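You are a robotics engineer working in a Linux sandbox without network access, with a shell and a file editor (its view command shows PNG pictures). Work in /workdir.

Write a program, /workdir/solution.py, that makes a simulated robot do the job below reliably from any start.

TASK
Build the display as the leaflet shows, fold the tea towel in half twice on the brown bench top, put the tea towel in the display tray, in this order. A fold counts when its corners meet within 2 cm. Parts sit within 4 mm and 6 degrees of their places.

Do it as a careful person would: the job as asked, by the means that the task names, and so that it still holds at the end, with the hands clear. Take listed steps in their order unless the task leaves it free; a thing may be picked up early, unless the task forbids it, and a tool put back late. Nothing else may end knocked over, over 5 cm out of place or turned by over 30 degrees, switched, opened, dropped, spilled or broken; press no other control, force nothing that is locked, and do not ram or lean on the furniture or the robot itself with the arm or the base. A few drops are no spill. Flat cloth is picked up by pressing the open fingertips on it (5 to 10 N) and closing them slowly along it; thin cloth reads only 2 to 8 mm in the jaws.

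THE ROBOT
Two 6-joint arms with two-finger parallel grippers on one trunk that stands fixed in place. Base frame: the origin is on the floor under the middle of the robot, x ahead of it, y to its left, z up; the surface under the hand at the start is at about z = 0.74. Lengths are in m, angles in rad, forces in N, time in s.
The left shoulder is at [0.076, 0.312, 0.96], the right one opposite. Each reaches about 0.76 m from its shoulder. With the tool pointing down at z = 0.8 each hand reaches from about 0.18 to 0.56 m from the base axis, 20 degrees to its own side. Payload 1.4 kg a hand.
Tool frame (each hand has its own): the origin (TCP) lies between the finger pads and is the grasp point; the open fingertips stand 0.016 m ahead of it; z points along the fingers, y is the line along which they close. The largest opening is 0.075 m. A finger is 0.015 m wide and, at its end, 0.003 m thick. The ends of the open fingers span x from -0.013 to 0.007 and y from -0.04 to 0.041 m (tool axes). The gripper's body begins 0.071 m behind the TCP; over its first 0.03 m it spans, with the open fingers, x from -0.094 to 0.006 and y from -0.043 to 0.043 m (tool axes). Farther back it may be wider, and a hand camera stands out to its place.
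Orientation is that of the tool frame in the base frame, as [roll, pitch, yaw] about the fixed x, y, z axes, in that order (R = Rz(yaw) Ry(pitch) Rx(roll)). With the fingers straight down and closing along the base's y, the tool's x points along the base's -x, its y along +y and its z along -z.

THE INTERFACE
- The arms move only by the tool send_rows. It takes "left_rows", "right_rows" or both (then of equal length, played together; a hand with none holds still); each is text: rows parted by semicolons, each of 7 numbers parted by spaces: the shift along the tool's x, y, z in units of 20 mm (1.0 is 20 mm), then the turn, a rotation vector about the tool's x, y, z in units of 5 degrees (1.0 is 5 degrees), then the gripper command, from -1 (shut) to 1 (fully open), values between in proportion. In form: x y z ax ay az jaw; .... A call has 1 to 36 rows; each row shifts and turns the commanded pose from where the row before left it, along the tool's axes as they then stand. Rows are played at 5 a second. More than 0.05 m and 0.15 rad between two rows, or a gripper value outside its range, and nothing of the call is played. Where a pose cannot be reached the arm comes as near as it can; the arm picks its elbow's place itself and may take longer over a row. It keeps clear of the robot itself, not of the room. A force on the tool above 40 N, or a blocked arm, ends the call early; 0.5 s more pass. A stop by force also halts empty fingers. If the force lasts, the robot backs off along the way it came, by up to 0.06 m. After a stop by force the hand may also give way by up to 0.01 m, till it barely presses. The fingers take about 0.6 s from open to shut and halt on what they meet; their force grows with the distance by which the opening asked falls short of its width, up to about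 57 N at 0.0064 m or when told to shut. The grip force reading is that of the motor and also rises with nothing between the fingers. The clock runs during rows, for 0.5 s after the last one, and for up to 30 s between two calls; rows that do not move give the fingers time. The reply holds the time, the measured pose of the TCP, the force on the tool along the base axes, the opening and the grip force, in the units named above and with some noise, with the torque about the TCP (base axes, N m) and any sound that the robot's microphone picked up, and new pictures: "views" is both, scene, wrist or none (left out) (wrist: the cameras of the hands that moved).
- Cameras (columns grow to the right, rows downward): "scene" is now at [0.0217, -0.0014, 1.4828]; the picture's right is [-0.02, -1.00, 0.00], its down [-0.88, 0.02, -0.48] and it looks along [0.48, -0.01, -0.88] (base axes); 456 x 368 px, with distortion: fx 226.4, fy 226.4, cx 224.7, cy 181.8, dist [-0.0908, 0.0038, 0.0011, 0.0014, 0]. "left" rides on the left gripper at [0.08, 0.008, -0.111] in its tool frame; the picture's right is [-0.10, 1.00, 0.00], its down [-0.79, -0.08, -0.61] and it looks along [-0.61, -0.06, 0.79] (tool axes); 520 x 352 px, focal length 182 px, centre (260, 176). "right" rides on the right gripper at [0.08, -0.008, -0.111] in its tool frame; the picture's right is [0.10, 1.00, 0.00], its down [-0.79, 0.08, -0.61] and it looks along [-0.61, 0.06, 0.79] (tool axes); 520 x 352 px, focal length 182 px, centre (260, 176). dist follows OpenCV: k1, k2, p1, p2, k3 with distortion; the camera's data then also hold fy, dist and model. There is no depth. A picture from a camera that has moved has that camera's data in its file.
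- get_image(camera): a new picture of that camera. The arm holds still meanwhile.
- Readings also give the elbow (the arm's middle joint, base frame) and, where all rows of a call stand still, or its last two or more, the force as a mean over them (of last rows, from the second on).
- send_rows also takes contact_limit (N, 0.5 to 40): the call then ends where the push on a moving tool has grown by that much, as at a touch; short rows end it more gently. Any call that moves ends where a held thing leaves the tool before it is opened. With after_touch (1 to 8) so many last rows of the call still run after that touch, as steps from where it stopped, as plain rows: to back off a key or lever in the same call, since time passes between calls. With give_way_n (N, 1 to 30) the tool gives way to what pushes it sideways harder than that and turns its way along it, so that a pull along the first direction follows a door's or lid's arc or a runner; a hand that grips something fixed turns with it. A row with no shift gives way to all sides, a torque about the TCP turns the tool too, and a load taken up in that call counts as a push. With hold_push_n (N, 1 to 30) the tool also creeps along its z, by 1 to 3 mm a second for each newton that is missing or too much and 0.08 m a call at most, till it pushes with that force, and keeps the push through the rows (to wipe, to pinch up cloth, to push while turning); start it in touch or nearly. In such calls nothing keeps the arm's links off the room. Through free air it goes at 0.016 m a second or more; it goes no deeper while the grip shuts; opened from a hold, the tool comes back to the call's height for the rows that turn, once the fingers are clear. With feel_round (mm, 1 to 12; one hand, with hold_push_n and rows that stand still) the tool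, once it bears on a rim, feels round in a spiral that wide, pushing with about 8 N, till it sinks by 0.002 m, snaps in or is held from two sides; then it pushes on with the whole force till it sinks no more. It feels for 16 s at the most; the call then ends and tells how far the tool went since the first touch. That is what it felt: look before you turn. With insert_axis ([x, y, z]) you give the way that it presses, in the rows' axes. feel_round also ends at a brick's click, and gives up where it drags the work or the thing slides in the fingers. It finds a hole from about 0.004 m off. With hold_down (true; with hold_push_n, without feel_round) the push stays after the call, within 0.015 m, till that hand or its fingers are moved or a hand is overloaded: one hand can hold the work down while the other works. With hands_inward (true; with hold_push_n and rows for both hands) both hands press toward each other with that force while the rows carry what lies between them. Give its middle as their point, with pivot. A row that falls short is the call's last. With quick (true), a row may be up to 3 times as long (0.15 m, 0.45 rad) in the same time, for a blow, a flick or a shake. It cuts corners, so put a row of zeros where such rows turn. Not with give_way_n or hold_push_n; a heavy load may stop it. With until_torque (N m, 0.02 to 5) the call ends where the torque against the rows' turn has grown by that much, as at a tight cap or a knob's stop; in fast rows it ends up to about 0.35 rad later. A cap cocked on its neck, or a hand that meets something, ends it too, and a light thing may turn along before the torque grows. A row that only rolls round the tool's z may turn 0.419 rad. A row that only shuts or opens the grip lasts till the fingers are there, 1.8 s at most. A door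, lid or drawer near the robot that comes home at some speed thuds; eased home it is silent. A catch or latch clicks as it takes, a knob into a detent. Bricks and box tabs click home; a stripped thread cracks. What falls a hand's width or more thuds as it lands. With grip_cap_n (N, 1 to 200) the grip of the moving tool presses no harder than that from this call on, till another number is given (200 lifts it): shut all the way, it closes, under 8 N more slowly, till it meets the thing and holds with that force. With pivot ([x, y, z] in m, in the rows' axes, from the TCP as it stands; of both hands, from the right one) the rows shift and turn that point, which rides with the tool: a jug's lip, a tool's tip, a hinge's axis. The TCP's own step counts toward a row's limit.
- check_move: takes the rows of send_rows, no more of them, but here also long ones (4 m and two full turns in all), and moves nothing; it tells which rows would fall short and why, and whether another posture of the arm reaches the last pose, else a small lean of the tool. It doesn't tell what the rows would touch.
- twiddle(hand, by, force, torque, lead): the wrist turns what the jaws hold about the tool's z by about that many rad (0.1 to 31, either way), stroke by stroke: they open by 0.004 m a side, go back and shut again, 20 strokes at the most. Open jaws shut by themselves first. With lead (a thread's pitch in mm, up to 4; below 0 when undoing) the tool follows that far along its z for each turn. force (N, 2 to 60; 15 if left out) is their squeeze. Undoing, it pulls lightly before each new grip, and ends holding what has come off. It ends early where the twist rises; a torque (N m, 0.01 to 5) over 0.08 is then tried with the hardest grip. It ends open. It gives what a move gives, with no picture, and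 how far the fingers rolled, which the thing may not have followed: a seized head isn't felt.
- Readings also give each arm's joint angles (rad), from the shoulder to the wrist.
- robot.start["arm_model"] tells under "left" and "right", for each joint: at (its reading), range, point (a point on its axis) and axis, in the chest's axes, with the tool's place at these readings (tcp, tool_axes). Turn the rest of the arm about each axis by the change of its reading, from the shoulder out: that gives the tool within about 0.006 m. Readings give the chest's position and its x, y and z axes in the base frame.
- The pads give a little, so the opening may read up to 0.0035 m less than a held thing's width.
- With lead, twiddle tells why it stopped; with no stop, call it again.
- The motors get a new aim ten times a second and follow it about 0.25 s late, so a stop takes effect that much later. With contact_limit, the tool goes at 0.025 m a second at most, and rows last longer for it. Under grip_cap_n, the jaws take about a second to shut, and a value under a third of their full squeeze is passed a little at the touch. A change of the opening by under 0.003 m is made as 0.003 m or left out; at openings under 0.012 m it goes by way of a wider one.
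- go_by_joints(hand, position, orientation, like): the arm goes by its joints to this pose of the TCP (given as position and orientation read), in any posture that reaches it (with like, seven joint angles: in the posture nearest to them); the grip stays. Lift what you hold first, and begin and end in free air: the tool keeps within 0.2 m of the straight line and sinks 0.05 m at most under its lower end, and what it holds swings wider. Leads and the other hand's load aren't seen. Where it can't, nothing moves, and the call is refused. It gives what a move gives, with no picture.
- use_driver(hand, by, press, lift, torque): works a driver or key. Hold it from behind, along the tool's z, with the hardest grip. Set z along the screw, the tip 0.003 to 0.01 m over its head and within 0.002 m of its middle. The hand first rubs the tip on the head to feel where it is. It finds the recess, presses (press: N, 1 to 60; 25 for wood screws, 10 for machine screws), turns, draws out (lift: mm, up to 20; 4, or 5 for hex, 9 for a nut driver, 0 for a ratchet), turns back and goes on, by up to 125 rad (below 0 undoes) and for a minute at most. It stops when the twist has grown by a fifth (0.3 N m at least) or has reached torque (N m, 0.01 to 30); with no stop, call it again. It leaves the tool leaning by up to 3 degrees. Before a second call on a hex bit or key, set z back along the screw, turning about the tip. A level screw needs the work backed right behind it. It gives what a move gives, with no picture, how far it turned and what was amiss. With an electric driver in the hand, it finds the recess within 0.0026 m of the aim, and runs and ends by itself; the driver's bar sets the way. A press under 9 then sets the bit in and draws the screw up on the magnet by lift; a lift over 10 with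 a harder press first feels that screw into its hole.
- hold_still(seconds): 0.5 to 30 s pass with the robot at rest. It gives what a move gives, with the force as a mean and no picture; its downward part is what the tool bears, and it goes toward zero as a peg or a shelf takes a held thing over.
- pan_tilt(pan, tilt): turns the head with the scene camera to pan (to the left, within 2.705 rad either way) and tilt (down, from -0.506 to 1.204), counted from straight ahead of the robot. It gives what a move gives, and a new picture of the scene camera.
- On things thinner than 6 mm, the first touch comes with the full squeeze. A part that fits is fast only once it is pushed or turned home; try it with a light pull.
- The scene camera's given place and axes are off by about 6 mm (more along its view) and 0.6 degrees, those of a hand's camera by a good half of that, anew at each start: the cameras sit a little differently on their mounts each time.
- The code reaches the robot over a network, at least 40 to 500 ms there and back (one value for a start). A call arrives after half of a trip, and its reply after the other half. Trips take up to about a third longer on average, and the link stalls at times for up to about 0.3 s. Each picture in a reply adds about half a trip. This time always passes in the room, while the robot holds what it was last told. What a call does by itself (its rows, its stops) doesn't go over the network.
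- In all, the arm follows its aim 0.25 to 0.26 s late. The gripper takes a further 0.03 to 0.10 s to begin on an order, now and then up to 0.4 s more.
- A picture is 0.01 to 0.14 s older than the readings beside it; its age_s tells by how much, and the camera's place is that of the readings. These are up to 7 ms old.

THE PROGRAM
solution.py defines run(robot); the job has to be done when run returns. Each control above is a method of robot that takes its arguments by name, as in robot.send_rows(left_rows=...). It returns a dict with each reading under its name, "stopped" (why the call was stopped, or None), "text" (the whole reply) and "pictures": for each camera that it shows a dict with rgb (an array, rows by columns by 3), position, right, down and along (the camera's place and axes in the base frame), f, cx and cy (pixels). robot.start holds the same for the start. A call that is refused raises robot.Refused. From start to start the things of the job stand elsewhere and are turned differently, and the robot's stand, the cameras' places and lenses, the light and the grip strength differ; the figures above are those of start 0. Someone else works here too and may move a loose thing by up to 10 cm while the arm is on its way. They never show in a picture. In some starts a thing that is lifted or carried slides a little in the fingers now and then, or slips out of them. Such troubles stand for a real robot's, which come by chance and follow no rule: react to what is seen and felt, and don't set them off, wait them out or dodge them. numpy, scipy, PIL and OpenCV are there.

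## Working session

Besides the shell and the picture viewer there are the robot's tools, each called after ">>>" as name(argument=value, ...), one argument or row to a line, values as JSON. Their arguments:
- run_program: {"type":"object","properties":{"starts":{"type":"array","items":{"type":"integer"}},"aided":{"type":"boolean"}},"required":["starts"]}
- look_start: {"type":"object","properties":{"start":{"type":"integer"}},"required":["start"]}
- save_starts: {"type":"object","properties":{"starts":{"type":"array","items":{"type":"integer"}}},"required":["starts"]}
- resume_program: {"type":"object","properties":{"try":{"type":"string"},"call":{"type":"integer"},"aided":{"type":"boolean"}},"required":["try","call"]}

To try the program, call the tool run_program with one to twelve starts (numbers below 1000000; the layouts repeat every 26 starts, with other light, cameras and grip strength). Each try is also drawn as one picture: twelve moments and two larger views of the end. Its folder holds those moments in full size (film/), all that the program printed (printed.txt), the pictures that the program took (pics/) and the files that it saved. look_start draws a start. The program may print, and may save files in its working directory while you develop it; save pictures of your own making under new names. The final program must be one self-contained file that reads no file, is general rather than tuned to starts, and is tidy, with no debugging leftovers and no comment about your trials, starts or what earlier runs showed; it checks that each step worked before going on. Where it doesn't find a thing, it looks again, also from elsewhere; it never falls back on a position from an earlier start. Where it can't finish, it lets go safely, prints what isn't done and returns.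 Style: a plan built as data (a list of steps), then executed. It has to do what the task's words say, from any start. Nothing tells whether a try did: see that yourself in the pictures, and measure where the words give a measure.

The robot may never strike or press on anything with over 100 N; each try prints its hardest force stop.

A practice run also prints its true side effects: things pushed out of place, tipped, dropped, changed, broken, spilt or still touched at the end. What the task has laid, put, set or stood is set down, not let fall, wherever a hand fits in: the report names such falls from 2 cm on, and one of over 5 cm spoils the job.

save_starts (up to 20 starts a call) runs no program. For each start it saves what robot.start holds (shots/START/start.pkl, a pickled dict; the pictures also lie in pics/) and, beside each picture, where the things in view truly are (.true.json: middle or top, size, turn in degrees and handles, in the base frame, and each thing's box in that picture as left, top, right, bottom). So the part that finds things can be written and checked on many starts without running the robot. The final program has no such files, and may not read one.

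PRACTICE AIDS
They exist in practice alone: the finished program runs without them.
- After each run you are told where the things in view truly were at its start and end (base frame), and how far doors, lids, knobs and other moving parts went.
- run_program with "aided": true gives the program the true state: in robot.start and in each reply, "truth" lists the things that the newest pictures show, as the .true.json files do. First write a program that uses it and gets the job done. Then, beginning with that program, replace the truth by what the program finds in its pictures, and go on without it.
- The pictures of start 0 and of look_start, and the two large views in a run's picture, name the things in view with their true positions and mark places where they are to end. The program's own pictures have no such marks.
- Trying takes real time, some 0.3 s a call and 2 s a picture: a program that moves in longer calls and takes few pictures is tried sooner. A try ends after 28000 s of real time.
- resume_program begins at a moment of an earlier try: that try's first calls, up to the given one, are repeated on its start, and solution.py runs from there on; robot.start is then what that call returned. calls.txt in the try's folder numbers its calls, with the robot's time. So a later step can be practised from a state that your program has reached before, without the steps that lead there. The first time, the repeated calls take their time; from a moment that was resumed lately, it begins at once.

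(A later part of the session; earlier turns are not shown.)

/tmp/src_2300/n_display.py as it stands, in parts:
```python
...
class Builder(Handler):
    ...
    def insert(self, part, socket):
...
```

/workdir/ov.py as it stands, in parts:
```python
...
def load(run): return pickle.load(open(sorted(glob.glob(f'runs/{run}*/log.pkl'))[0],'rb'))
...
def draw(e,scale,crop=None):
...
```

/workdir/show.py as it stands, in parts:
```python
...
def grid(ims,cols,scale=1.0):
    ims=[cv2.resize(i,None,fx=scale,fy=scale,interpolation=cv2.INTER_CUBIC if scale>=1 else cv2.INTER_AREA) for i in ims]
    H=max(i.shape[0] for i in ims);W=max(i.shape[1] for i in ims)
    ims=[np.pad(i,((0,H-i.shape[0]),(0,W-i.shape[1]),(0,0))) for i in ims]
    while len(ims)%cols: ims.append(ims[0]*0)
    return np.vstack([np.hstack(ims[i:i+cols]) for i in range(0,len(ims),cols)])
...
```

```bash
cd /workdir && for d in runs/061_*; do echo "== $d"; cat $d/printed.txt; done; cat t108.py; cat src/i_world.py
```

```text
== runs/061_start156
11:26 12:46 13:60  a -4 2 5 4 -0 T60,40 a -1 3 4 2 -4 a -2 -3 w 7.3 2.1 L0.6 s125  120 F1 W20 -2,7 -19,6 t29 0.52
14:120 15:134  a 11 9 7 8 8 a 4 1 i22 i21 m0 w 7.0 3.5 L0.8 s125  180 F2 W19 -8,1 3,18 -8,-7 3,9 t39 0.27 0231
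16:180 17:194 18:220  a 2 -3 w 5.9 2.1 L-0.2 s0  254 S W19 -3,1 7,16 -6,-4 4,10 t43 0.25
  in tray [23. 28.]
calls 255 sim 602s real 831s cpu 35s
== runs/061_start159
11:26 12:59 13:74  a 37 34 25 16 2 T-60,-40 a 32 30 20 10 -6 a -3 -2 w 2.4 2.4 L0.3 s65  133 F1 W112 112,-6 107,-4 t19 0.61
calls 134 sim 300s real 381s cpu 27s
== runs/061_start161
11:26 12:68 13:82  a -7 -0 1 0 -4 T60,40 a -3 1 2 1 -4 a -3 -2 w 5.9 2.2 L0.6 s125  141 F1 W7 4,-6 0,-4 t16 0.53
14:141 15:155  a 12 14 13 13 14 a 1 -1 i9 i10 m-0 w 7.8 3.7 L0.8 s125  200 F2 W12 -7,-1 -5,3 -4,-7 -2,-3 t40 0.27 0321
16:200 17:214 18:239  a -8 3 w 3.0 8.9 L-0.3 s0  274 S W28 -4,-6 -5,2 -5,-25 -6,-17 t34 0.25
  in tray [30. 15.]
calls 275 sim 634s real 864s cpu 39s
== runs/061_start162
11:26 12:88 13:103  a -11 -3 2 2 -1 T60,40 a -9 -2 2 2 0 a -1 1 w 8.4 2.3 L0.3 s125  162 F1 W8 -4,-6 1,-5 t28 0.5
14:162 15:176  a 11 11 9 8 5 a 4 -2 i15 i15 m-2 w 2.1 2.3 L0.6 s125  223 F2 W20 -14,1 -3,13 -14,-9 -3,3 t36 0.27 0321
16:223 17:237 18:279  a 2 -1 w 3.2 3.2 L-0.7 s0  316 S W15 -10,-7 -3,4 -9,-7 -2,4 t49 0.25
  in tray [37. 24.]
calls 317 sim 618s real 798s cpu 47s
== runs/061_start168
11:24 12:63 13:77  a -6 -2 -4 -6 -11 T60,40 a -11 -4 0 2 1 a -6 1 w 2.9 2.9 L0.6 s125  136 F1 W10 1,-8 6,-7 t15 0.54
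14:136 15:150  a 10 12 11 11 12 a -2 2 i7 m0 w 6.8 5.4 L0.8 s125  196 F2 W22 -19,-7 -16,-2 -3,-10 0,-5 t29 0.28 0321
16:196 17:210 18:235  a -4 -3 w 3.6 4.3 L-0.3 s0  271 S W24 -17,-15 -17,-5 4,-14 4,-4 t32 0.26
  in tray [18. 22.]
calls 272 sim 590s real 792s cpu 39s
== runs/061_start175
11:26 12:47 13:61  a -6 -0 4 3 -3 T60,40 a -5 0 4 3 -2 a -3 -3 w 4.5 2.2 L0.6 s125  120 F1 W10 3,-7 7,-6 t16 0.53
14:120 15:134  a 11 14 12 13 14 a 3 -0 i8 i9 m-0 w 1.9 2.2 L0.8 s125  181 F2 W36 -30,21 -6,2 -22,13 2,-5 t42 0.26 0321
16:181 17:195 18:238  a -2 -7 w 3.4 7.4 L-0.2 s0  273 S W29 13,11 -16,2 26,5 -3,-4 t40 0.25
  in tray [30. 17.]
calls 274 sim 537s real 721s cpu 40s
== runs/061_start183
11:26 12:49 13:63  a -9 -3 1 3 1 T60,24 a 0 4 4 2 -4 a -2 1 w 2.4 6.6 L0.6 s125  122 F1 W7 0,-5 1,-5 t18 0.54
14:122 15:136  a 8 12 12 14 16 a 3 3 i12 i13 m1 w 2.2 5.4 L0.8 s125  181 F2 W41 -5,10 0,7 -40,2 -35,-1 t34 0.27 3201
16:181 17:195 18:232  a 4 -2 w 7.4 3.4 L-0.2 s0  266 S W13 1,8 -12,-1 8,1 -5,-8 t42 0.26
  in tray [32. 15.]
calls 267 sim 566s real 788s cpu 38s
== runs/061_start186
11:26 12:65 13:79  a -5 1 4 3 -1 T60,40 a -2 2 3 1 -4 a -1 -5 w 1.8 6.0 L0.6 s125  138 F1 W10 0,-5 6,-7 t22 0.53
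14:138 15:152  a 11 12 12 13 14 a 3 -5 i12 i12 m-0 w 3.9 2.9 L0.8 s125  197 F2 W22 -10,4 -14,1 10,3 6,0 t40 0.27 0321
16:197 17:211 18:238  a -8 -5 w 3.9 3.0 L-0.5 s0  272 S W14 -12,-3 -9,-6 -3,1 0,-2 t49 0.27
  in tray [24. 34.]
calls 273 sim 572s real 730s cpu 39s
== runs/061_start189
11:26 12:64 13:78  a -6 -0 0 -1 -7 T60,40 a -7 -1 3 2 -2 a 1 -3 w 5.5 4.0 L0.3 s125  137 F1 W8 0,-7 2,-6 t18 0.54
14:137 15:151  a 8 13 13 14 15 a 7 -1 i13 i13 m-1 w 2.2 2.9 L0.8 s125  195 F2 W11 -6,7 -3,3 1,6 4,2 t37 0.27 0231
16:195 17:209 18:247  a 5 -5 w 3.1 8.6 L-0.3 s0  281 S W16 3,8 -11,4 10,8 -4,4 t39 0.26
  in tray [30. 33.]
calls 282 sim 562s real 762s cpu 44s
== runs/061_start196
11:26 12:62 13:76  a -6 0 3 2 -1 T60,40 a -3 2 3 1 -3 a -2 -2 w 2.7 2.3 L0.6 s125  134 F1 W19 -3,4 -17,6 t19 0.53
14:134 15:148  a 13 11 8 7 4 a 4 -2 i22 i22 m-0 w 2.9 2.7 L0.8 s125  196 F2 W26 -13,16 4,19 -4,7 13,10 t36 0.27 0231
16:196 17:210 18:252  a 2 -3 w 3.6 2.1 L-0.2 s0  286 S W113 10,3 -31,27 78,-82 36,-58 t42 0.23
  in tray [21. 31.]
calls 287 sim 577s real 766s cpu 43s
== runs/061_start202
11:26 12:48 13:62  a -5 1 3 1 -3 T60,40 a -6 0 3 3 1 a 1 -4 w 2.8 7.8 L0.3 s125  121 F1 W9 -1,-6 5,-6 t26 0.52
14:121 15:135  a 11 13 12 12 12 a 8 -5 i12 m0 w 2.0 2.6 L0.8 s125  180 F2 W18 2,18 -4,0 8,13 2,-5 t48 0.26 0321
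16:180 17:194 18:219  a -2 -4 w 4.0 4.8 L-0.3 s0  253 S W51 9,17 -23,0 48,11 16,-5 t51 0.26
  in tray [22. 17.]
calls 254 sim 528s real 727s cpu 39s
== runs/061_start207
11:29 12:48 13:62  a -4 -1 4 4 0 T-60,-40 a -7 -1 2 0 -5 a -6 -4 w 2.3 2.3 L0.6 s125  121 F1 W6 -1,-4 -1,-4 t18 0.53
14:121 15:135  a 8 11 11 13 14 a -0 -3 i13 i13 m-0 w 5.9 2.6 L0.8 s125  180 F2 W18 -13,4 -4,8 -7,6 2,10 t36 0.27 0231
16:180 17:194 18:238  a 2 -4 w 3.6 4.0 L-0.2 s0  273 S W16 -8,3 -4,7 0,8 4,12 t30 0.27
  in tray [24. 29.]
calls 274 sim 556s real 726s cpu 41s
import sys,glob,re
for r in sys.argv[1:]:
    for d in sorted(glob.glob('runs/%s_*'%r)):
        t=open(d+'/printed.txt').read()
        print(d[5:].replace('_start',':'),' | '.join(m.strip() for m in re.findall(r'(?:F1|F2| S) W\d+(?: -?\d+,-?\d+)+ t\d+ [\d.]+(?: [0-3]{4})?',t)))


STANDING = spread(np.array([12, 12, 0.3]), np.array([0.05, 0.05, 6]))
UNEVEN = spread(np.array([2, 2, 2]), np.array([1.5, 1.5, 3]))
SEATED = spread(np.array([0.5, 0.4, 0.4]), np.array([1.2, 1.2, 1.2]))
JAW_SHADE = slabs((-0.06, 0.005, -0.02, 0.02, -0.06), (-0.06, 0.005, -0.02, 0.02, 0.016))
FINGERTIP = np.array([0.0047, 0.002, 0.0164])
LETTERING = {LABEL: 0.0295, SIGN: 0.0175}
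CHECK, STRIPE = 0.046, 0.015
FACING = np.array([[1.0, 0, 0], [0, 1, 0], [-1, 0, 0], [0, -1, 0]])


class Thing(Frame):
    """A rigid thing in the room."""

    def __init__(self, belief, name, shape):
        super().__init__(belief, None, pose(), STANDING)
        self.name, self.shape, self.known, self.play = name, shape, False, STANDING

    def put(self, parent, T, doubt, play):
        """Believes the thing to be at T, fixed to a parent; `play` is how far it may come to shift there."""
        self.reset(parent, T, doubt)
        self.known, self.play = True, play

    def lose(self):
        self.put(None, self.T, STANDING, STANDING)
        self.known = False

    @property
    def solids(self):
        return placed(self.shape.solids, self.T) if self.known else []

    @property
    def middle(self):
        return apply(self.T, self.shape.middle)

    @property
    def corners(self):
        return apply(self.T, self.shape.corners)


def doubt_about(point, R, doubt, T):
    """A doubt given about a point along the axes R, in the axes of a thing at T."""
    A = np.linalg.solve(twist_map(T), twist_map(pose(point, R)))
    return A @ doubt @ A.T


def on_bench(T, rest=pose()):
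    """The pose near T at which a thing lies flat on the bench, in one of its ways to rest."""
    flat = pose(UP * BENCH_Z, rz(heading_of(T[:3, :3] @ rest[0, :3]))) @ rest
    return shifted(flat, (T - flat)[:3, 3] * (1, 1, 0))


class Sighting:
    """Points of a frame and the pixels at which they were seen."""

    def __init__(self, points, uv):
        self.points, self.uv = np.repeat(points, 2, 0), np.repeat(uv, 2, 0)
        self.normals, self.weights = np.tile(np.eye(2), (len(uv), 1)), np.full(2 * len(uv), 1 / 0.4 ** 2)


class Outline:
    """The towel as it lies: a rectangle on the bench, and the points at which its sides were last seen."""

    def __init__(self, T, size):
        self.T, self.size, self.seen = T, np.array(size, float), [np.zeros((0, 3))] * 4

    @property
    def middle(self):
        return self.T[:3, 3]

    @property
    def corners(self):
        return apply(self.T, lattice((-0.5, 0.5), (-0.5, 0.5), (0, 0), (2, 2, 1)) * np.r_[self.size, 0])

    def complete(self, size, front):
        """Places a side that is hidden or hangs over the bench's edge by the opposite side and the towel's known size."""
        for k, out in enumerate(FACING):
            hanging = apply(self.T, out * size[k % 2] / 2)[0] < front + 0.02
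            if (hanging or len(self.seen[k]) < 0.6 * len(self.seen[k - 2])) and self.T[0, :3] @ out < -0.7:
                self.T = self.T @ pose(out * (size - self.size)[k % 2] / 2)
                self.size[k % 2] = size[k % 2]

    def fit(self, seen):
        """Moves the sides onto points that were seen on them; a side without any follows the opposite one."""
        side = np.concatenate([np.full(len(points), k) for k, points in enumerate(seen)])
        P, n = apply(inv(self.T), np.vstack(seen)), FACING[side]
        A, b = np.c_[np.eye(4)[side], np.cross(P, n)[:, 2]], (P * n).sum(1) - np.tile(self.size / 2, 2)[side]
        habit = np.array([[1, 0, 1, 0, 0], [0, 1, 0, 1, 0]])
        prior, weights = habit.T @ habit * 0.3 + np.eye(5) * 1e-4, np.ones(len(b))
        for width in (0.01, 0.005, 0.003, 0.003):
            d = np.linalg.solve(A.T @ (A * weights[:, None]) + prior, A.T @ (b * weights))
            weights = 1 / (1 + ((A @ d - b) / width) ** 2)
        self.T = self.T @ pose(R=rz(-d[4])) @ pose([*(d[:2] - d[2:4]) / 2, 0])
        self.size, self.seen = self.size + d[:2] + d[2:4], seen


class World:
    """What is known of the robot and the things around it, and how pictures add to that."""

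    def __init__(self, robot):
        self.belief = Belief()
        self.rig = Rig(robot, self.belief)
        self.arm = self.rig.arm
        self.neck = Frame(self.belief, None, stated_pose(robot.start["pictures"]["scene"]), spread(0.5, 0.05))
        self.head = Frame(self.belief, self.neck, pose(), spread(np.array([6, 6, 10]), 0.6))
        self.things = [Thing(self.belief, name, shape) for name, shape in (
            ("leaflet", LEAFLET), ("tray", TRAY), ("post block", BLOCK), ("sign", SIGN), ("label", LABEL),
            ("hoop", HOOP), ("first post", POST), ("second post", POST))]
        self.leaflet, self.tray, self.block, self.sign, self.label, self.hoop, *self.posts = self.things
        self.towel, self.front, self.stripes, self.rail_votes = None, None, np.ones(2), 0.0

    def picture(self, camera):
        picture = self.rig.robot.get_image(camera=camera)["pictures"][camera]
        return View(picture, self.head if camera == "scene" else self.arm[camera].camera)

    def turn_head(self, pan, tilt):
        picture = self.rig.take(self.rig.robot.pan_tilt(pan=pan, tilt=tilt))["pictures"]["scene"]
        self.neck.local = stated_pose(picture)
        return View(picture, self.head)

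    def screens(self, view, thing=None):
        """Everything that can hide a thing in this view."""
        out = [(s, T, 0.001) for other in self.things if other is not thing for s, T in other.solids]
        out += [(s, T, 0.004) for s, T in BEAM[:1]]
        for arm in self.arm.values():
            if view.camera is arm.camera:
                out += [(s, T, 0.002) for s, T in fingers(arm.tool, arm.width) + placed(PALM, arm.tool)]
                if thing and thing.shape is POST and thing.parent is arm.hand:
                    out.append((JAW_SHADE, arm.tool, 0.0))
            else:
                out += [(s, T, 0.004) for s, T in arm.solids(arm.q, arm.width)]
        return out

    def sight_fingertips(self, side):
        """Calibrates where the hand's camera sits from its open fingertips before a light wall."""
        arm, view = self.arm[side], self.picture(side)
        tips = np.array([FINGERTIP * (1, s, 1) + (0, s * arm.width / 2, 0) for s in (-1, 1)])
        grey, found = view.rgb.mean(2), []
        offsets = np.stack(np.meshgrid(*[np.arange(-14, 14, 0.25)] * 2), -1)
        for tip in tips:
            guess, back = view.project(apply(arm.tool, [tip, tip - (0.01, 0, 0.02)]))
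            patch = sample(grey, guess + offsets)
            labels, _ = ndimage.label(patch < (np.percentile(patch, 3) + np.percentile(patch, 70)) / 2)
            finger = offsets[labels == 1 + np.bincount(labels.ravel(), minlength=2)[1:].argmax()]
            if not len(finger):
                return False
            reach = finger @ unit(guess - back)
            found.append(guess + finger[reach > reach.max() - 0.6].mean(0))
        return self.belief.fuse(view, arm.hand, Sighting(tips, np.array(found)), 20)

    def see(self, view, thing):
        """Refines the pose of a thing near where it is believed. Returns whether it was recognised, None if hidden."""
        shape, screens = thing.shape, self.screens(view, thing)
        shown, whole = (len(in_sight(view, shape, thing.T, some)[0]) for some in (screens, []))
        if not thing.known or shown < max(15, 0.3 * whole):
            return None
        if shape is HOOP and abs(unit(thing.middle - view.T[:3, 3]) @ thing.T[:3, 1]) < 0.3:
            return None
        doubt = self.belief.between(thing, view.camera) + spread(0.7, 0.4)
        match = max((Match(view, shape, anneal(view, shape, thing.T, 2 * doubt, screens, stages), doubt, screens)
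                     for stages in (FINE, COARSE)), key=lambda match: match.merit)
        if match.quality < 0.75:
            wide = doubt + thing.play
            moved = Match(view, shape, anneal(view, shape, thing.T, wide, screens), wide, screens)
            if moved.good and moved.merit > match.merit + 0.18:
                self.belief.forget(thing, thing.play, 1.0)
                match = moved
        if match.good and not self.belief.fuse(view, thing, match, 35):
            self.belief.forget(thing, thing.play, 1.0)
            return self.belief.fuse(view, thing, match, 70)
        return match.good if match.count >= 15 else None

    def orient_tray(self, view):
        """Counts what a picture tells about which end of the tray has the rail, and turns the belief if need be."""
        tray, screens = self.tray, self.screens(view, self.tray)
        doubt = self.belief.between(tray, view.camera) + spread(np.array([3, 10, 0.5]), np.array([0.2, 0.2, 1]))
        kept, turned = (Match(view, TRAY, anneal(view, TRAY, T, doubt, screens), doubt, screens)
                        for T in (tray.T, tray.T @ pose([0, -0.012, 0], rz(np.pi))))
        self.rail_votes += kept.merit - turned.merit
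        if self.rail_votes < 0:
            tray.put(None, on_bench(turned.T), STANDING, STANDING)
            self.rail_votes *= -1
            self.see(view, tray)

    def orient_board(self, view, thing):
        """Turns the belief of a board upside down, if its lettering is seen on the wrong side of its middle."""
        (length, thickness, height), busy = np.ptp(thing.shape.corners, axis=0), []
        face = np.sign(apply(inv(thing.T), view.T[:3, 3])[1]) * thickness / 2
        for z in (LETTERING[thing.shape], height - LETTERING[thing.shape]):
            local = lattice((-0.4 * length, 0.4 * length), (face, face), (z - 0.0015, z + 0.0015), (int(length / 0.002), 1, 3))
            P = apply(thing.T, local)
            shown = ~hidden(view.T[:3, 3], P, self.screens(view, thing)).reshape(-1, 3)
            steps = np.diff(sample(view.tones(), view.project(P))[:, 2].reshape(-1, 3), axis=0)
            busy.append(np.abs(steps * shown[1:] * shown[:-1]).sum())
        if busy[1] > busy[0]:
            T = thing.T @ pose(UP * height, ry(np.pi))
            play = doubt_about(thing.middle, np.eye(3), STANDING + UNEVEN, T)
            thing.put(None, T, play / 4, play)
            self.see(view, thing)

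    def seeds(self, view, thing, rest, near, radius):
        """Spots on the bench where the picture has the colour of a thing that rests this way."""
        shape, cell = thing.shape, 0.005
        z = BENCH_Z + apply(rest, shape.middle)[2]
        xs, ys = np.arange(0.12, 0.95, cell), np.arange(-0.85, 0.85, cell)
        P = np.stack(np.meshgrid(xs, ys, [z], indexing="ij"), -1).reshape(-1, 3)
        uv = view.project(P)
        tint, blue = (sample(view.tint(colour), uv) * view.shows(uv) for colour in (shape.colour, "blue"))
        size = 0.15 * np.ptp(shape.corners, axis=0).max() / cell
        blobs = (ndimage.gaussian_filter((tint - blue).reshape(len(xs), -1), size)
                 - 1.8 * ndimage.gaussian_filter(tint.reshape(len(xs), -1), 4 * size))
        peaks = ((blobs == ndimage.maximum_filter(blobs, 7)) & (blobs > 0.02)).ravel()
        peaks &= (np.abs(P[:, 0] - self.front - BENCH_DEPTH / 2) < BENCH_DEPTH / 2 - 0.01)
        peaks = np.nonzero(peaks & (np.linalg.norm(P[:, :2] - near[:2], axis=1) < radius))[0]
        peaks = peaks[~hidden(view.T[:3, 3], P[peaks], self.screens(view, thing))]
        return P[peaks[np.argsort(-blobs.ravel()[peaks])[:10]]]

    def find(self, view, thing, near, radius, any_way=False, seeds=None):
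        """Searches a part of the bench for a thing; a known one is taken to be turned by little. Returns whether it
        was found."""
        shape, screens, guesses = thing.shape, self.screens(view, thing), []
        yaws = heading_of(thing.T[:3, 0]) + np.radians(np.arange(-48, 49, 12) if thing.known else np.arange(0, 360, 12))
        least = max(0.8, thing.known * (rate(view, shape, thing.T, np.zeros((1, 6)), screens, 0.7)[0] + 0.15))
        size = np.ptp(shape.corners, axis=0).max()
        shifts = lattice((-0.12 * size, 0.12 * size), (-0.12 * size, 0.12 * size), (0, 0), (7, 7, 1))
        for rest in shape.rests if any_way else shape.rests[:1]:
            for seed in self.seeds(view, thing, rest, near, radius) if seeds is None else seeds:
                tries = []
                for yaw in yaws:
                    T = pose(R=rz(yaw)) @ rest
                    T = shifted(T, seed - apply(T, shape.middle))
                    scores = rate(view, shape, T, np.c_[shifts @ T[:3, :3], 0 * shifts], screens, 2.0)
                    tries.append((scores.max(), shifted(T, shifts[scores.argmax()]), rest))
                guesses += sorted(tries, key=lambda guess: -guess[0])[:3]
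        best, others = None, [s for other in self.things if other is not thing and not other.parent for s in other.solids]
        for _, T, rest in sorted(guesses, key=lambda guess: -guess[0])[:6]:
            play = doubt_about(apply(T, shape.middle), np.eye(3), STANDING + any_way * UNEVEN, T)
            doubt = play + doubt_about(apply(T, shape.middle), np.eye(3), spread(np.array([30 * size] * 2 + [2]), 0.6), T)
            T = anneal(view, shape, T, doubt, screens)
            for start in [T] + [T @ pose([0, y, 0], rz(np.pi)) for y in (0, -0.024) if shape is TRAY and not thing.known]:
                match = Match(view, shape, start, doubt, screens)
                if match.good and match.score > least and (best is None or match.score > best[0].score) and (
                        any_way or clearance(placed(shape.solids, match.T), others) > -0.004):
                    best = match, on_bench(match.T, rest), play
        if best is None:
            return False
        thing.put(None, best[1], best[2], best[2])
        self.belief.fuse(view, thing, best[0])
        return True

    def cloth_map(self, view, cell):
        """The bench from above: places, how blue each one is, and whether the picture shows it."""
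        xs, ys = np.arange(0.1, 0.9, cell), np.arange(-0.8, 0.7, cell)
        P = np.stack(np.meshgrid(xs, ys, [BENCH_Z + 0.002], indexing="ij"), -1)[:, :, 0]
        uv = view.project(P)
        shown = view.shows(uv)
        shown[shown] = ~hidden(view.T[:3, 3], P[shown], self.screens(view))
        return P, uv, shown

    def find_towel(self, view):
        """Finds the towel's rough outline as the largest patch with its blue in it, near where it is expected."""
        P, uv, shown = self.cloth_map(view, 0.004)
        blue = (sample(view.tint("blue"), uv) > 0.6) & shown
        pale = ndimage.binary_opening((sample(view.tones(), uv)[..., 0] > 0.33) & shown)
        labels, count = ndimage.label(pale & ndimage.binary_dilation(blue, iterations=4))
        away = np.linalg.norm(P[blue] - (self.towel.middle if self.towel else (0.42, 0, BENCH_Z)), axis=1)
        votes = np.bincount(labels[blue], np.exp(-(away / 0.35) ** 2), count + 2)[1:]
        if votes.max() < 200:
            return False
        middle, size, turn = cv2.minAreaRect(P[labels == 1 + votes.argmax()][:, :2].astype(np.float32))
        quarters = round((turn - (np.degrees(heading_of(self.towel.T[:3, 0])) if self.towel else 90)) / 90)
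        before = self.towel
        self.towel = Outline(pose([*middle, BENCH_Z], rz(np.radians(turn - 90 * quarters))), size[::1 - 2 * (quarters % 2)])
        self.trace_towel(view)
        self.front = self.bench_front(view) or self.front or self.towel.corners[:, 0].min() - 0.025
        if before:
            self.towel.complete(before.size, self.front)
        return True

    def towel_moved(self, view):
        """Whether the picture shows bare bench where the towel is believed to be."""
        local = lattice((-0.5, 0.5), (-0.5, 0.5), (0, 0), (50, 50, 1)) * np.r_[self.towel.size, 0]
        inside, P = (self.towel.size / 2 - np.abs(local[:, :2])).min(1), apply(self.towel.T, local)
        uv = view.project(P)
        shown = view.shows(uv) & ~hidden(view.T[:3, 3], P, self.screens(view)) & (P[:, 0] > self.front + 0.01)
        cloth = sample(view.tones(), uv)[..., 0] > 0.3
        return bool(((inside > 0.015) & ~cloth & shown).sum() > 0.04 * shown.sum())

    def bench_front(self, view):
        """Where the bench begins, judged by its far edge before the pale wall; None if that is unseen."""
        P = lattice((0.7, 1.3), (-0.45, 0.45), (BENCH_Z, BENCH_Z), (200, 31, 1)).reshape(31, -1, 3)
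        uv = view.project(P)
        shown = view.shows(uv)
        shown[shown] = ~hidden(view.T[:3, 3], P[shown], self.screens(view))
        wood = np.clip((0.22 - sample(view.tones(), uv)[..., 0]) / 0.15, -1, 1) * shown
        ends = [row[k, 0] for row, tone, k in zip(P, wood, np.cumsum(wood, 1).argmax(1))
                if 20 < k < 180 and tone[k - 20:k].mean() > 0.6 and tone[k:k + 20].mean() < -0.5]
        return np.percentile(ends, 65) - BENCH_DEPTH if len(ends) > 4 else None

    def read_stripes(self, view):
        """Notes to which side of the flat towel's middle the stripe lies, along the axis that runs across the picture."""
        axis = np.abs(self.towel.T[1, :2]).argmax()
        self.stripes[axis] = np.sign(self.stripe(view, self.towel.T @ pose(R=rz(axis * np.pi / 2)), 0.12, 0.1) or 1)

    def stripe(self, view, T, length=CHECK, width=0.02):
        """How far along x the towel's nearest light stripe lies from the origin of a frame on it; None if unseen."""
        local = lattice((-length, length), (-width, width), (0.004, 0.004), (90, 15, 1))
        P = apply(T, local)
        uv = view.project(P)
        shown = view.shows(uv) & ~hidden(view.T[:3, 3], P, self.screens(view))
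        angles = local[shown, :1] * 2 * np.pi / CHECK * (1, 2, 3)
        terms = np.c_[np.cos(angles), np.sin(angles), np.ones(len(angles))]
        fit = np.linalg.lstsq(terms, -sample(view.tones(), uv)[shown, 0], rcond=None)[0]
        if shown.mean() < 0.3 or np.hypot(fit[0], fit[3]) < 0.06:
            return None
        return np.arctan2(fit[3], fit[0]) * CHECK / (2 * np.pi)

    def cloth_strip(self, view, T):
        """The cloth's tones along a frame's x axis, every half millimetre; NaN where they are hidden."""
        P = apply(T, lattice((-0.1, 0.1), (-0.008, 0.016), (0, 0), (401, 9, 1))).reshape(9, -1, 3)
        uv = view.project(P)
        shown = view.shows(uv)
        shown[shown] = ~hidden(view.T[:3, 3], P[shown], self.screens(view))
        return np.where(shown, sample(view.tones(), uv)[..., 0], np.nan)

    def cloth_edge(self, view, T, half, out, reach=0.03):
        """Points at which the cloth ends, sought across a line that runs to either side of a frame's y axis."""
        count = int(half / 0.0025)
        P = apply(T, lattice((-half, half), (out - reach, out + reach), (0, 0), (count, int(reach / 0.0005), 1)))
        P = P.reshape(-1, count, 3).swapaxes(0, 1)
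        uv = view.project(P)
        shown = view.shows(uv)
        shown[shown] = ~hidden(view.T[:3, 3], P[shown], self.screens(view))
        cloth = np.clip((sample(view.tones(), uv)[..., 0] - 0.3) / 0.15, -1, 1) * shown
        ends = np.clip(np.cumsum(cloth, 1).argmax(1), 8, P.shape[1] - 10)
        return np.array([(row[k] + row[k + 1]) / 2 for row, tone, k in zip(P, cloth, ends)
                         if tone[k - 8:k].mean() > 0.6 and tone[k + 2:k + 9].mean() < -0.6]).reshape(-1, 3)

    def trace_towel(self, view):
        """Refines the towel's outline from its edges in a picture."""
        towel = self.towel
        seen = [self.cloth_edge(view, towel.T @ pose(UP * 0.002, rz((k - 1) * np.pi / 2)), towel.size[1 - k % 2] / 2 - 0.008,
                                towel.size[k % 2] / 2) for k in range(4)]
        if sum(map(len, seen)) > 10:
            towel.fit(seen)
```

```bash
cd /workdir && ls runs/061_start159/pics | tr '\n' ' ' ; cat ov.py | head -60; grep -n "" runs/061_start159/calls.txt | sed -n 55,100p
```

```text
000_left.json 000_left.png 000_right.json 000_right.png 000_scene.json 000_scene.png 004_left.json 004_left.png 007_right.json 007_right.png 008_scene.json 008_scene.png 011_left.json 011_left.png 013_left.json 013_left.png 016_left.json 016_left.png 019_left.json 019_left.png 021_left.json 021_left.png 024_right.json 024_right.png 026_right.json 026_right.png 029_right.json 029_right.png 031_right.json 031_right.png 034_right.json 034_right.png 035_scene.json 035_scene.png 039_right.json 039_right.png 041_right.json 041_right.png 048_right.json 048_right.png 050_right.json 050_right.png 055_right.json 055_right.png 056_scene.json 056_scene.png 059_right.json 059_right.png 061_right.json 061_right.png 066_right.json 066_right.png 068_right.json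 068_right.png 073_right.json 073_right.png 074_scene.json 074_scene.png 078_scene.json 078_scene.png 085_scene.json 085_scene.png 097_scene.json 097_scene.png 102_scene.json 102_scene.png 103_left.json 103_left.png 104_right.json 104_right.png 116_scene.json 116_scene.png 121_scene.json 121_scene.png 122_left.json 122_left.png 123_right.json 123_right.png 130_left.json 130_left.png 131_right.json 131_right.png 133_left.json 133_left.png 134_right.json 134_right.png 137_left.json 137_left.png 138_right.json 138_right.png 140_left.json 140_left.png 141_right.json 141_right.png 160_scene.json 160_scene.png 161_scene.json 161_scene.png """ov.py RUN cols scale n[:x0,y0,x1,y1]...  (n = call number, or a-b range); no n: list notes. RAW=1: no overlay"""
from lib import *
import os
SH={'leaflet':LEAFLET,'tray':TRAY,'post block':BLOCK,'sign':SIGN,'label':LABEL,'hoop':HOOP,'first post':POST,'second post':POST}
class Cam: pass
def load(run): return pickle.load(open(sorted(glob.glob(f'runs/{run}*/log.pkl'))[0],'rb'))
def view_of(e):
    c=Cam();c.T=e['T'];return View(dict(rgb=e['rgb'],f=e['f'][0],fy=e['f'][1],cx=e['centre'][0]+.5,cy=e['centre'][1]+.5,dist=e['dist']),c)
def draw(e,scale,crop=None):
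    v=view_of(e);im=cv2.resize(e['rgb'][:,:,::-1],None,fx=scale,fy=scale,interpolation=cv2.INTER_CUBIC)
    if not os.environ.get('RAW'):
        for name,T in e['things'].items():
            P,_=SH[name].outline(apply(inv(T),v.T[:3,3]));uv=v.project(apply(T,P))
            for p in np.rint((uv[v.shows(uv)]+.5)*scale-.5).astype(int): cv2.circle(im,tuple(map(int,p)),int(scale>1.9),(0,255,0),-1)
        for pts in (e.get('extra') or []):
            uv=v.project(np.atleast_2d(pts))
            for p in np.rint((uv[v.shows(uv)]+.5)*scale-.5).astype(int): cv2.circle(im,tuple(map(int,p)),1,(0,0,255),-1)
    if e['cam']!='scene': im=im[::-1,::-1]
    if crop: x0,y0,x1,y1=[int(c*scale) for c in crop];im=im[y0:y1,x0:x1]
    im=im.copy();cv2.putText(im,'%d %s'%(e['n'],e['cam']),(3,12),0,0.45,(0,0,255),1);return im
if __name__=='__main__':
    if len(sys.argv)<=3:
        lo,hi=map(int,sys.argv[2].split('-')) if len(sys.argv)>2 else (0,9999)
        for e in load(sys.argv[1]):
            if lo<=e['n']<=hi: print(e['n'],e['cam'][0],'; '.join(str(x if isinstance(x,str) else x[:2]) for x in e['notes']))
        sys.exit()
    ims=[]
    for run in sys.argv[1].split(','):
        L=load(run)
        for a in sys.argv[4:]:
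            a,*c=a.split(':');crop=list(map(int,c[0].split(','))) if c else None
            if a.startswith('L'): sel=L[-int(a[1:]):][:1]
            else: lo,hi=(list(map(int,a.split('-')))*2)[:2];sel=[e for e in L if lo<=e['n']<=hi]
            ims+=[draw(e,float(sys.argv[3]),crop) for e in sel]
    cv2.imwrite('v/a.png',grid(ims,int(sys.argv[2]),1))
55:55 116.4 s send_rows
56:56 118.5 s send_rows
57:57 120.5 s send_rows
58:58 120.7 s get_image
59:59 121.3 s get_image
60:60 125.8 s send_rows
61:61 129.9 s send_rows
62:62 130.1 s get_image
63:63 133.4 s send_rows
64:64 139.9 s send_rows
65:65 148.2 s send_rows
66:66 150.1 s send_rows
67:67 150.3 s get_image
68:68 152.0 s send_rows
69:69 153.3 s send_rows
70:70 154.4 s send_rows
71:71 155.5 s send_rows
72:72 157.0 s send_rows
73:73 164.1 s send_rows
74:74 166.2 s send_rows
75:75 172.0 s send_rows
76:76 179.9 s send_rows
77:77 180.1 s get_image
78:78 182.8 s send_rows
79:79 188.3 s send_rows
80:80 193.8 s send_rows
81:81 194.0 s get_image
82:82 194.3 s get_image
83:83 194.6 s get_image
84:84 196.4 s send_rows
85:85 197.5 s send_rows
86:86 198.6 s send_rows
87:87 199.7 s send_rows
88:88 201.2 s send_rows
89:89 204.1 s send_rows
90:90 206.4 s send_rows
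91:91 212.3 s send_rows
92:92 218.1 s send_rows
93:93 218.2 s get_image
94:94 221.7 s send_rows
95:95 227.4 s send_rows
96:96 233.2 s send_rows
97:97 233.4 s get_image
98:98 233.7 s get_image
99:99 233.9 s get_image
100:100 235.8 s send_rows
```

```bash
cd /workdir && python3 - <<'E'
from ov import *
L=load('061_start159')
print([(e['n'],e['cam']) for e in L if e['n']>40])
E
RAW=1 python3 ov.py 061_start159 3 1.6 50-135:60,40,400,330 2>&1 | tail -1; python3 - <<'E'
import sys;sys.path.insert(0,'/workdir')
import os;os.chdir('/workdir');os.environ['RAW']='1'
from ov import *
L=[e for e in load('061_start159') if e['cam']=='scene' and e['n']>40]
cv2.imwrite('v/a.png',grid([draw(e,1.5,(60,40,400,330)) for e in L],3,1))
E
```

```text
[(43, 'right'), (44, 'scene'), (46, 'right'), (48, 'right'), (52, 'right'), (54, 'right'), (58, 'right'), (59, 'scene'), (62, 'scene'), (67, 'scene'), (77, 'scene'), (81, 'scene'), (82, 'left'), (83, 'right'), (93, 'scene'), (97, 'scene'), (98, 'left'), (99, 'right'), (106, 'left'), (107, 'right'), (109, 'left'), (110, 'right'), (112, 'left'), (113, 'right'), (115, 'left'), (116, 'right'), (133, 'scene')]
```

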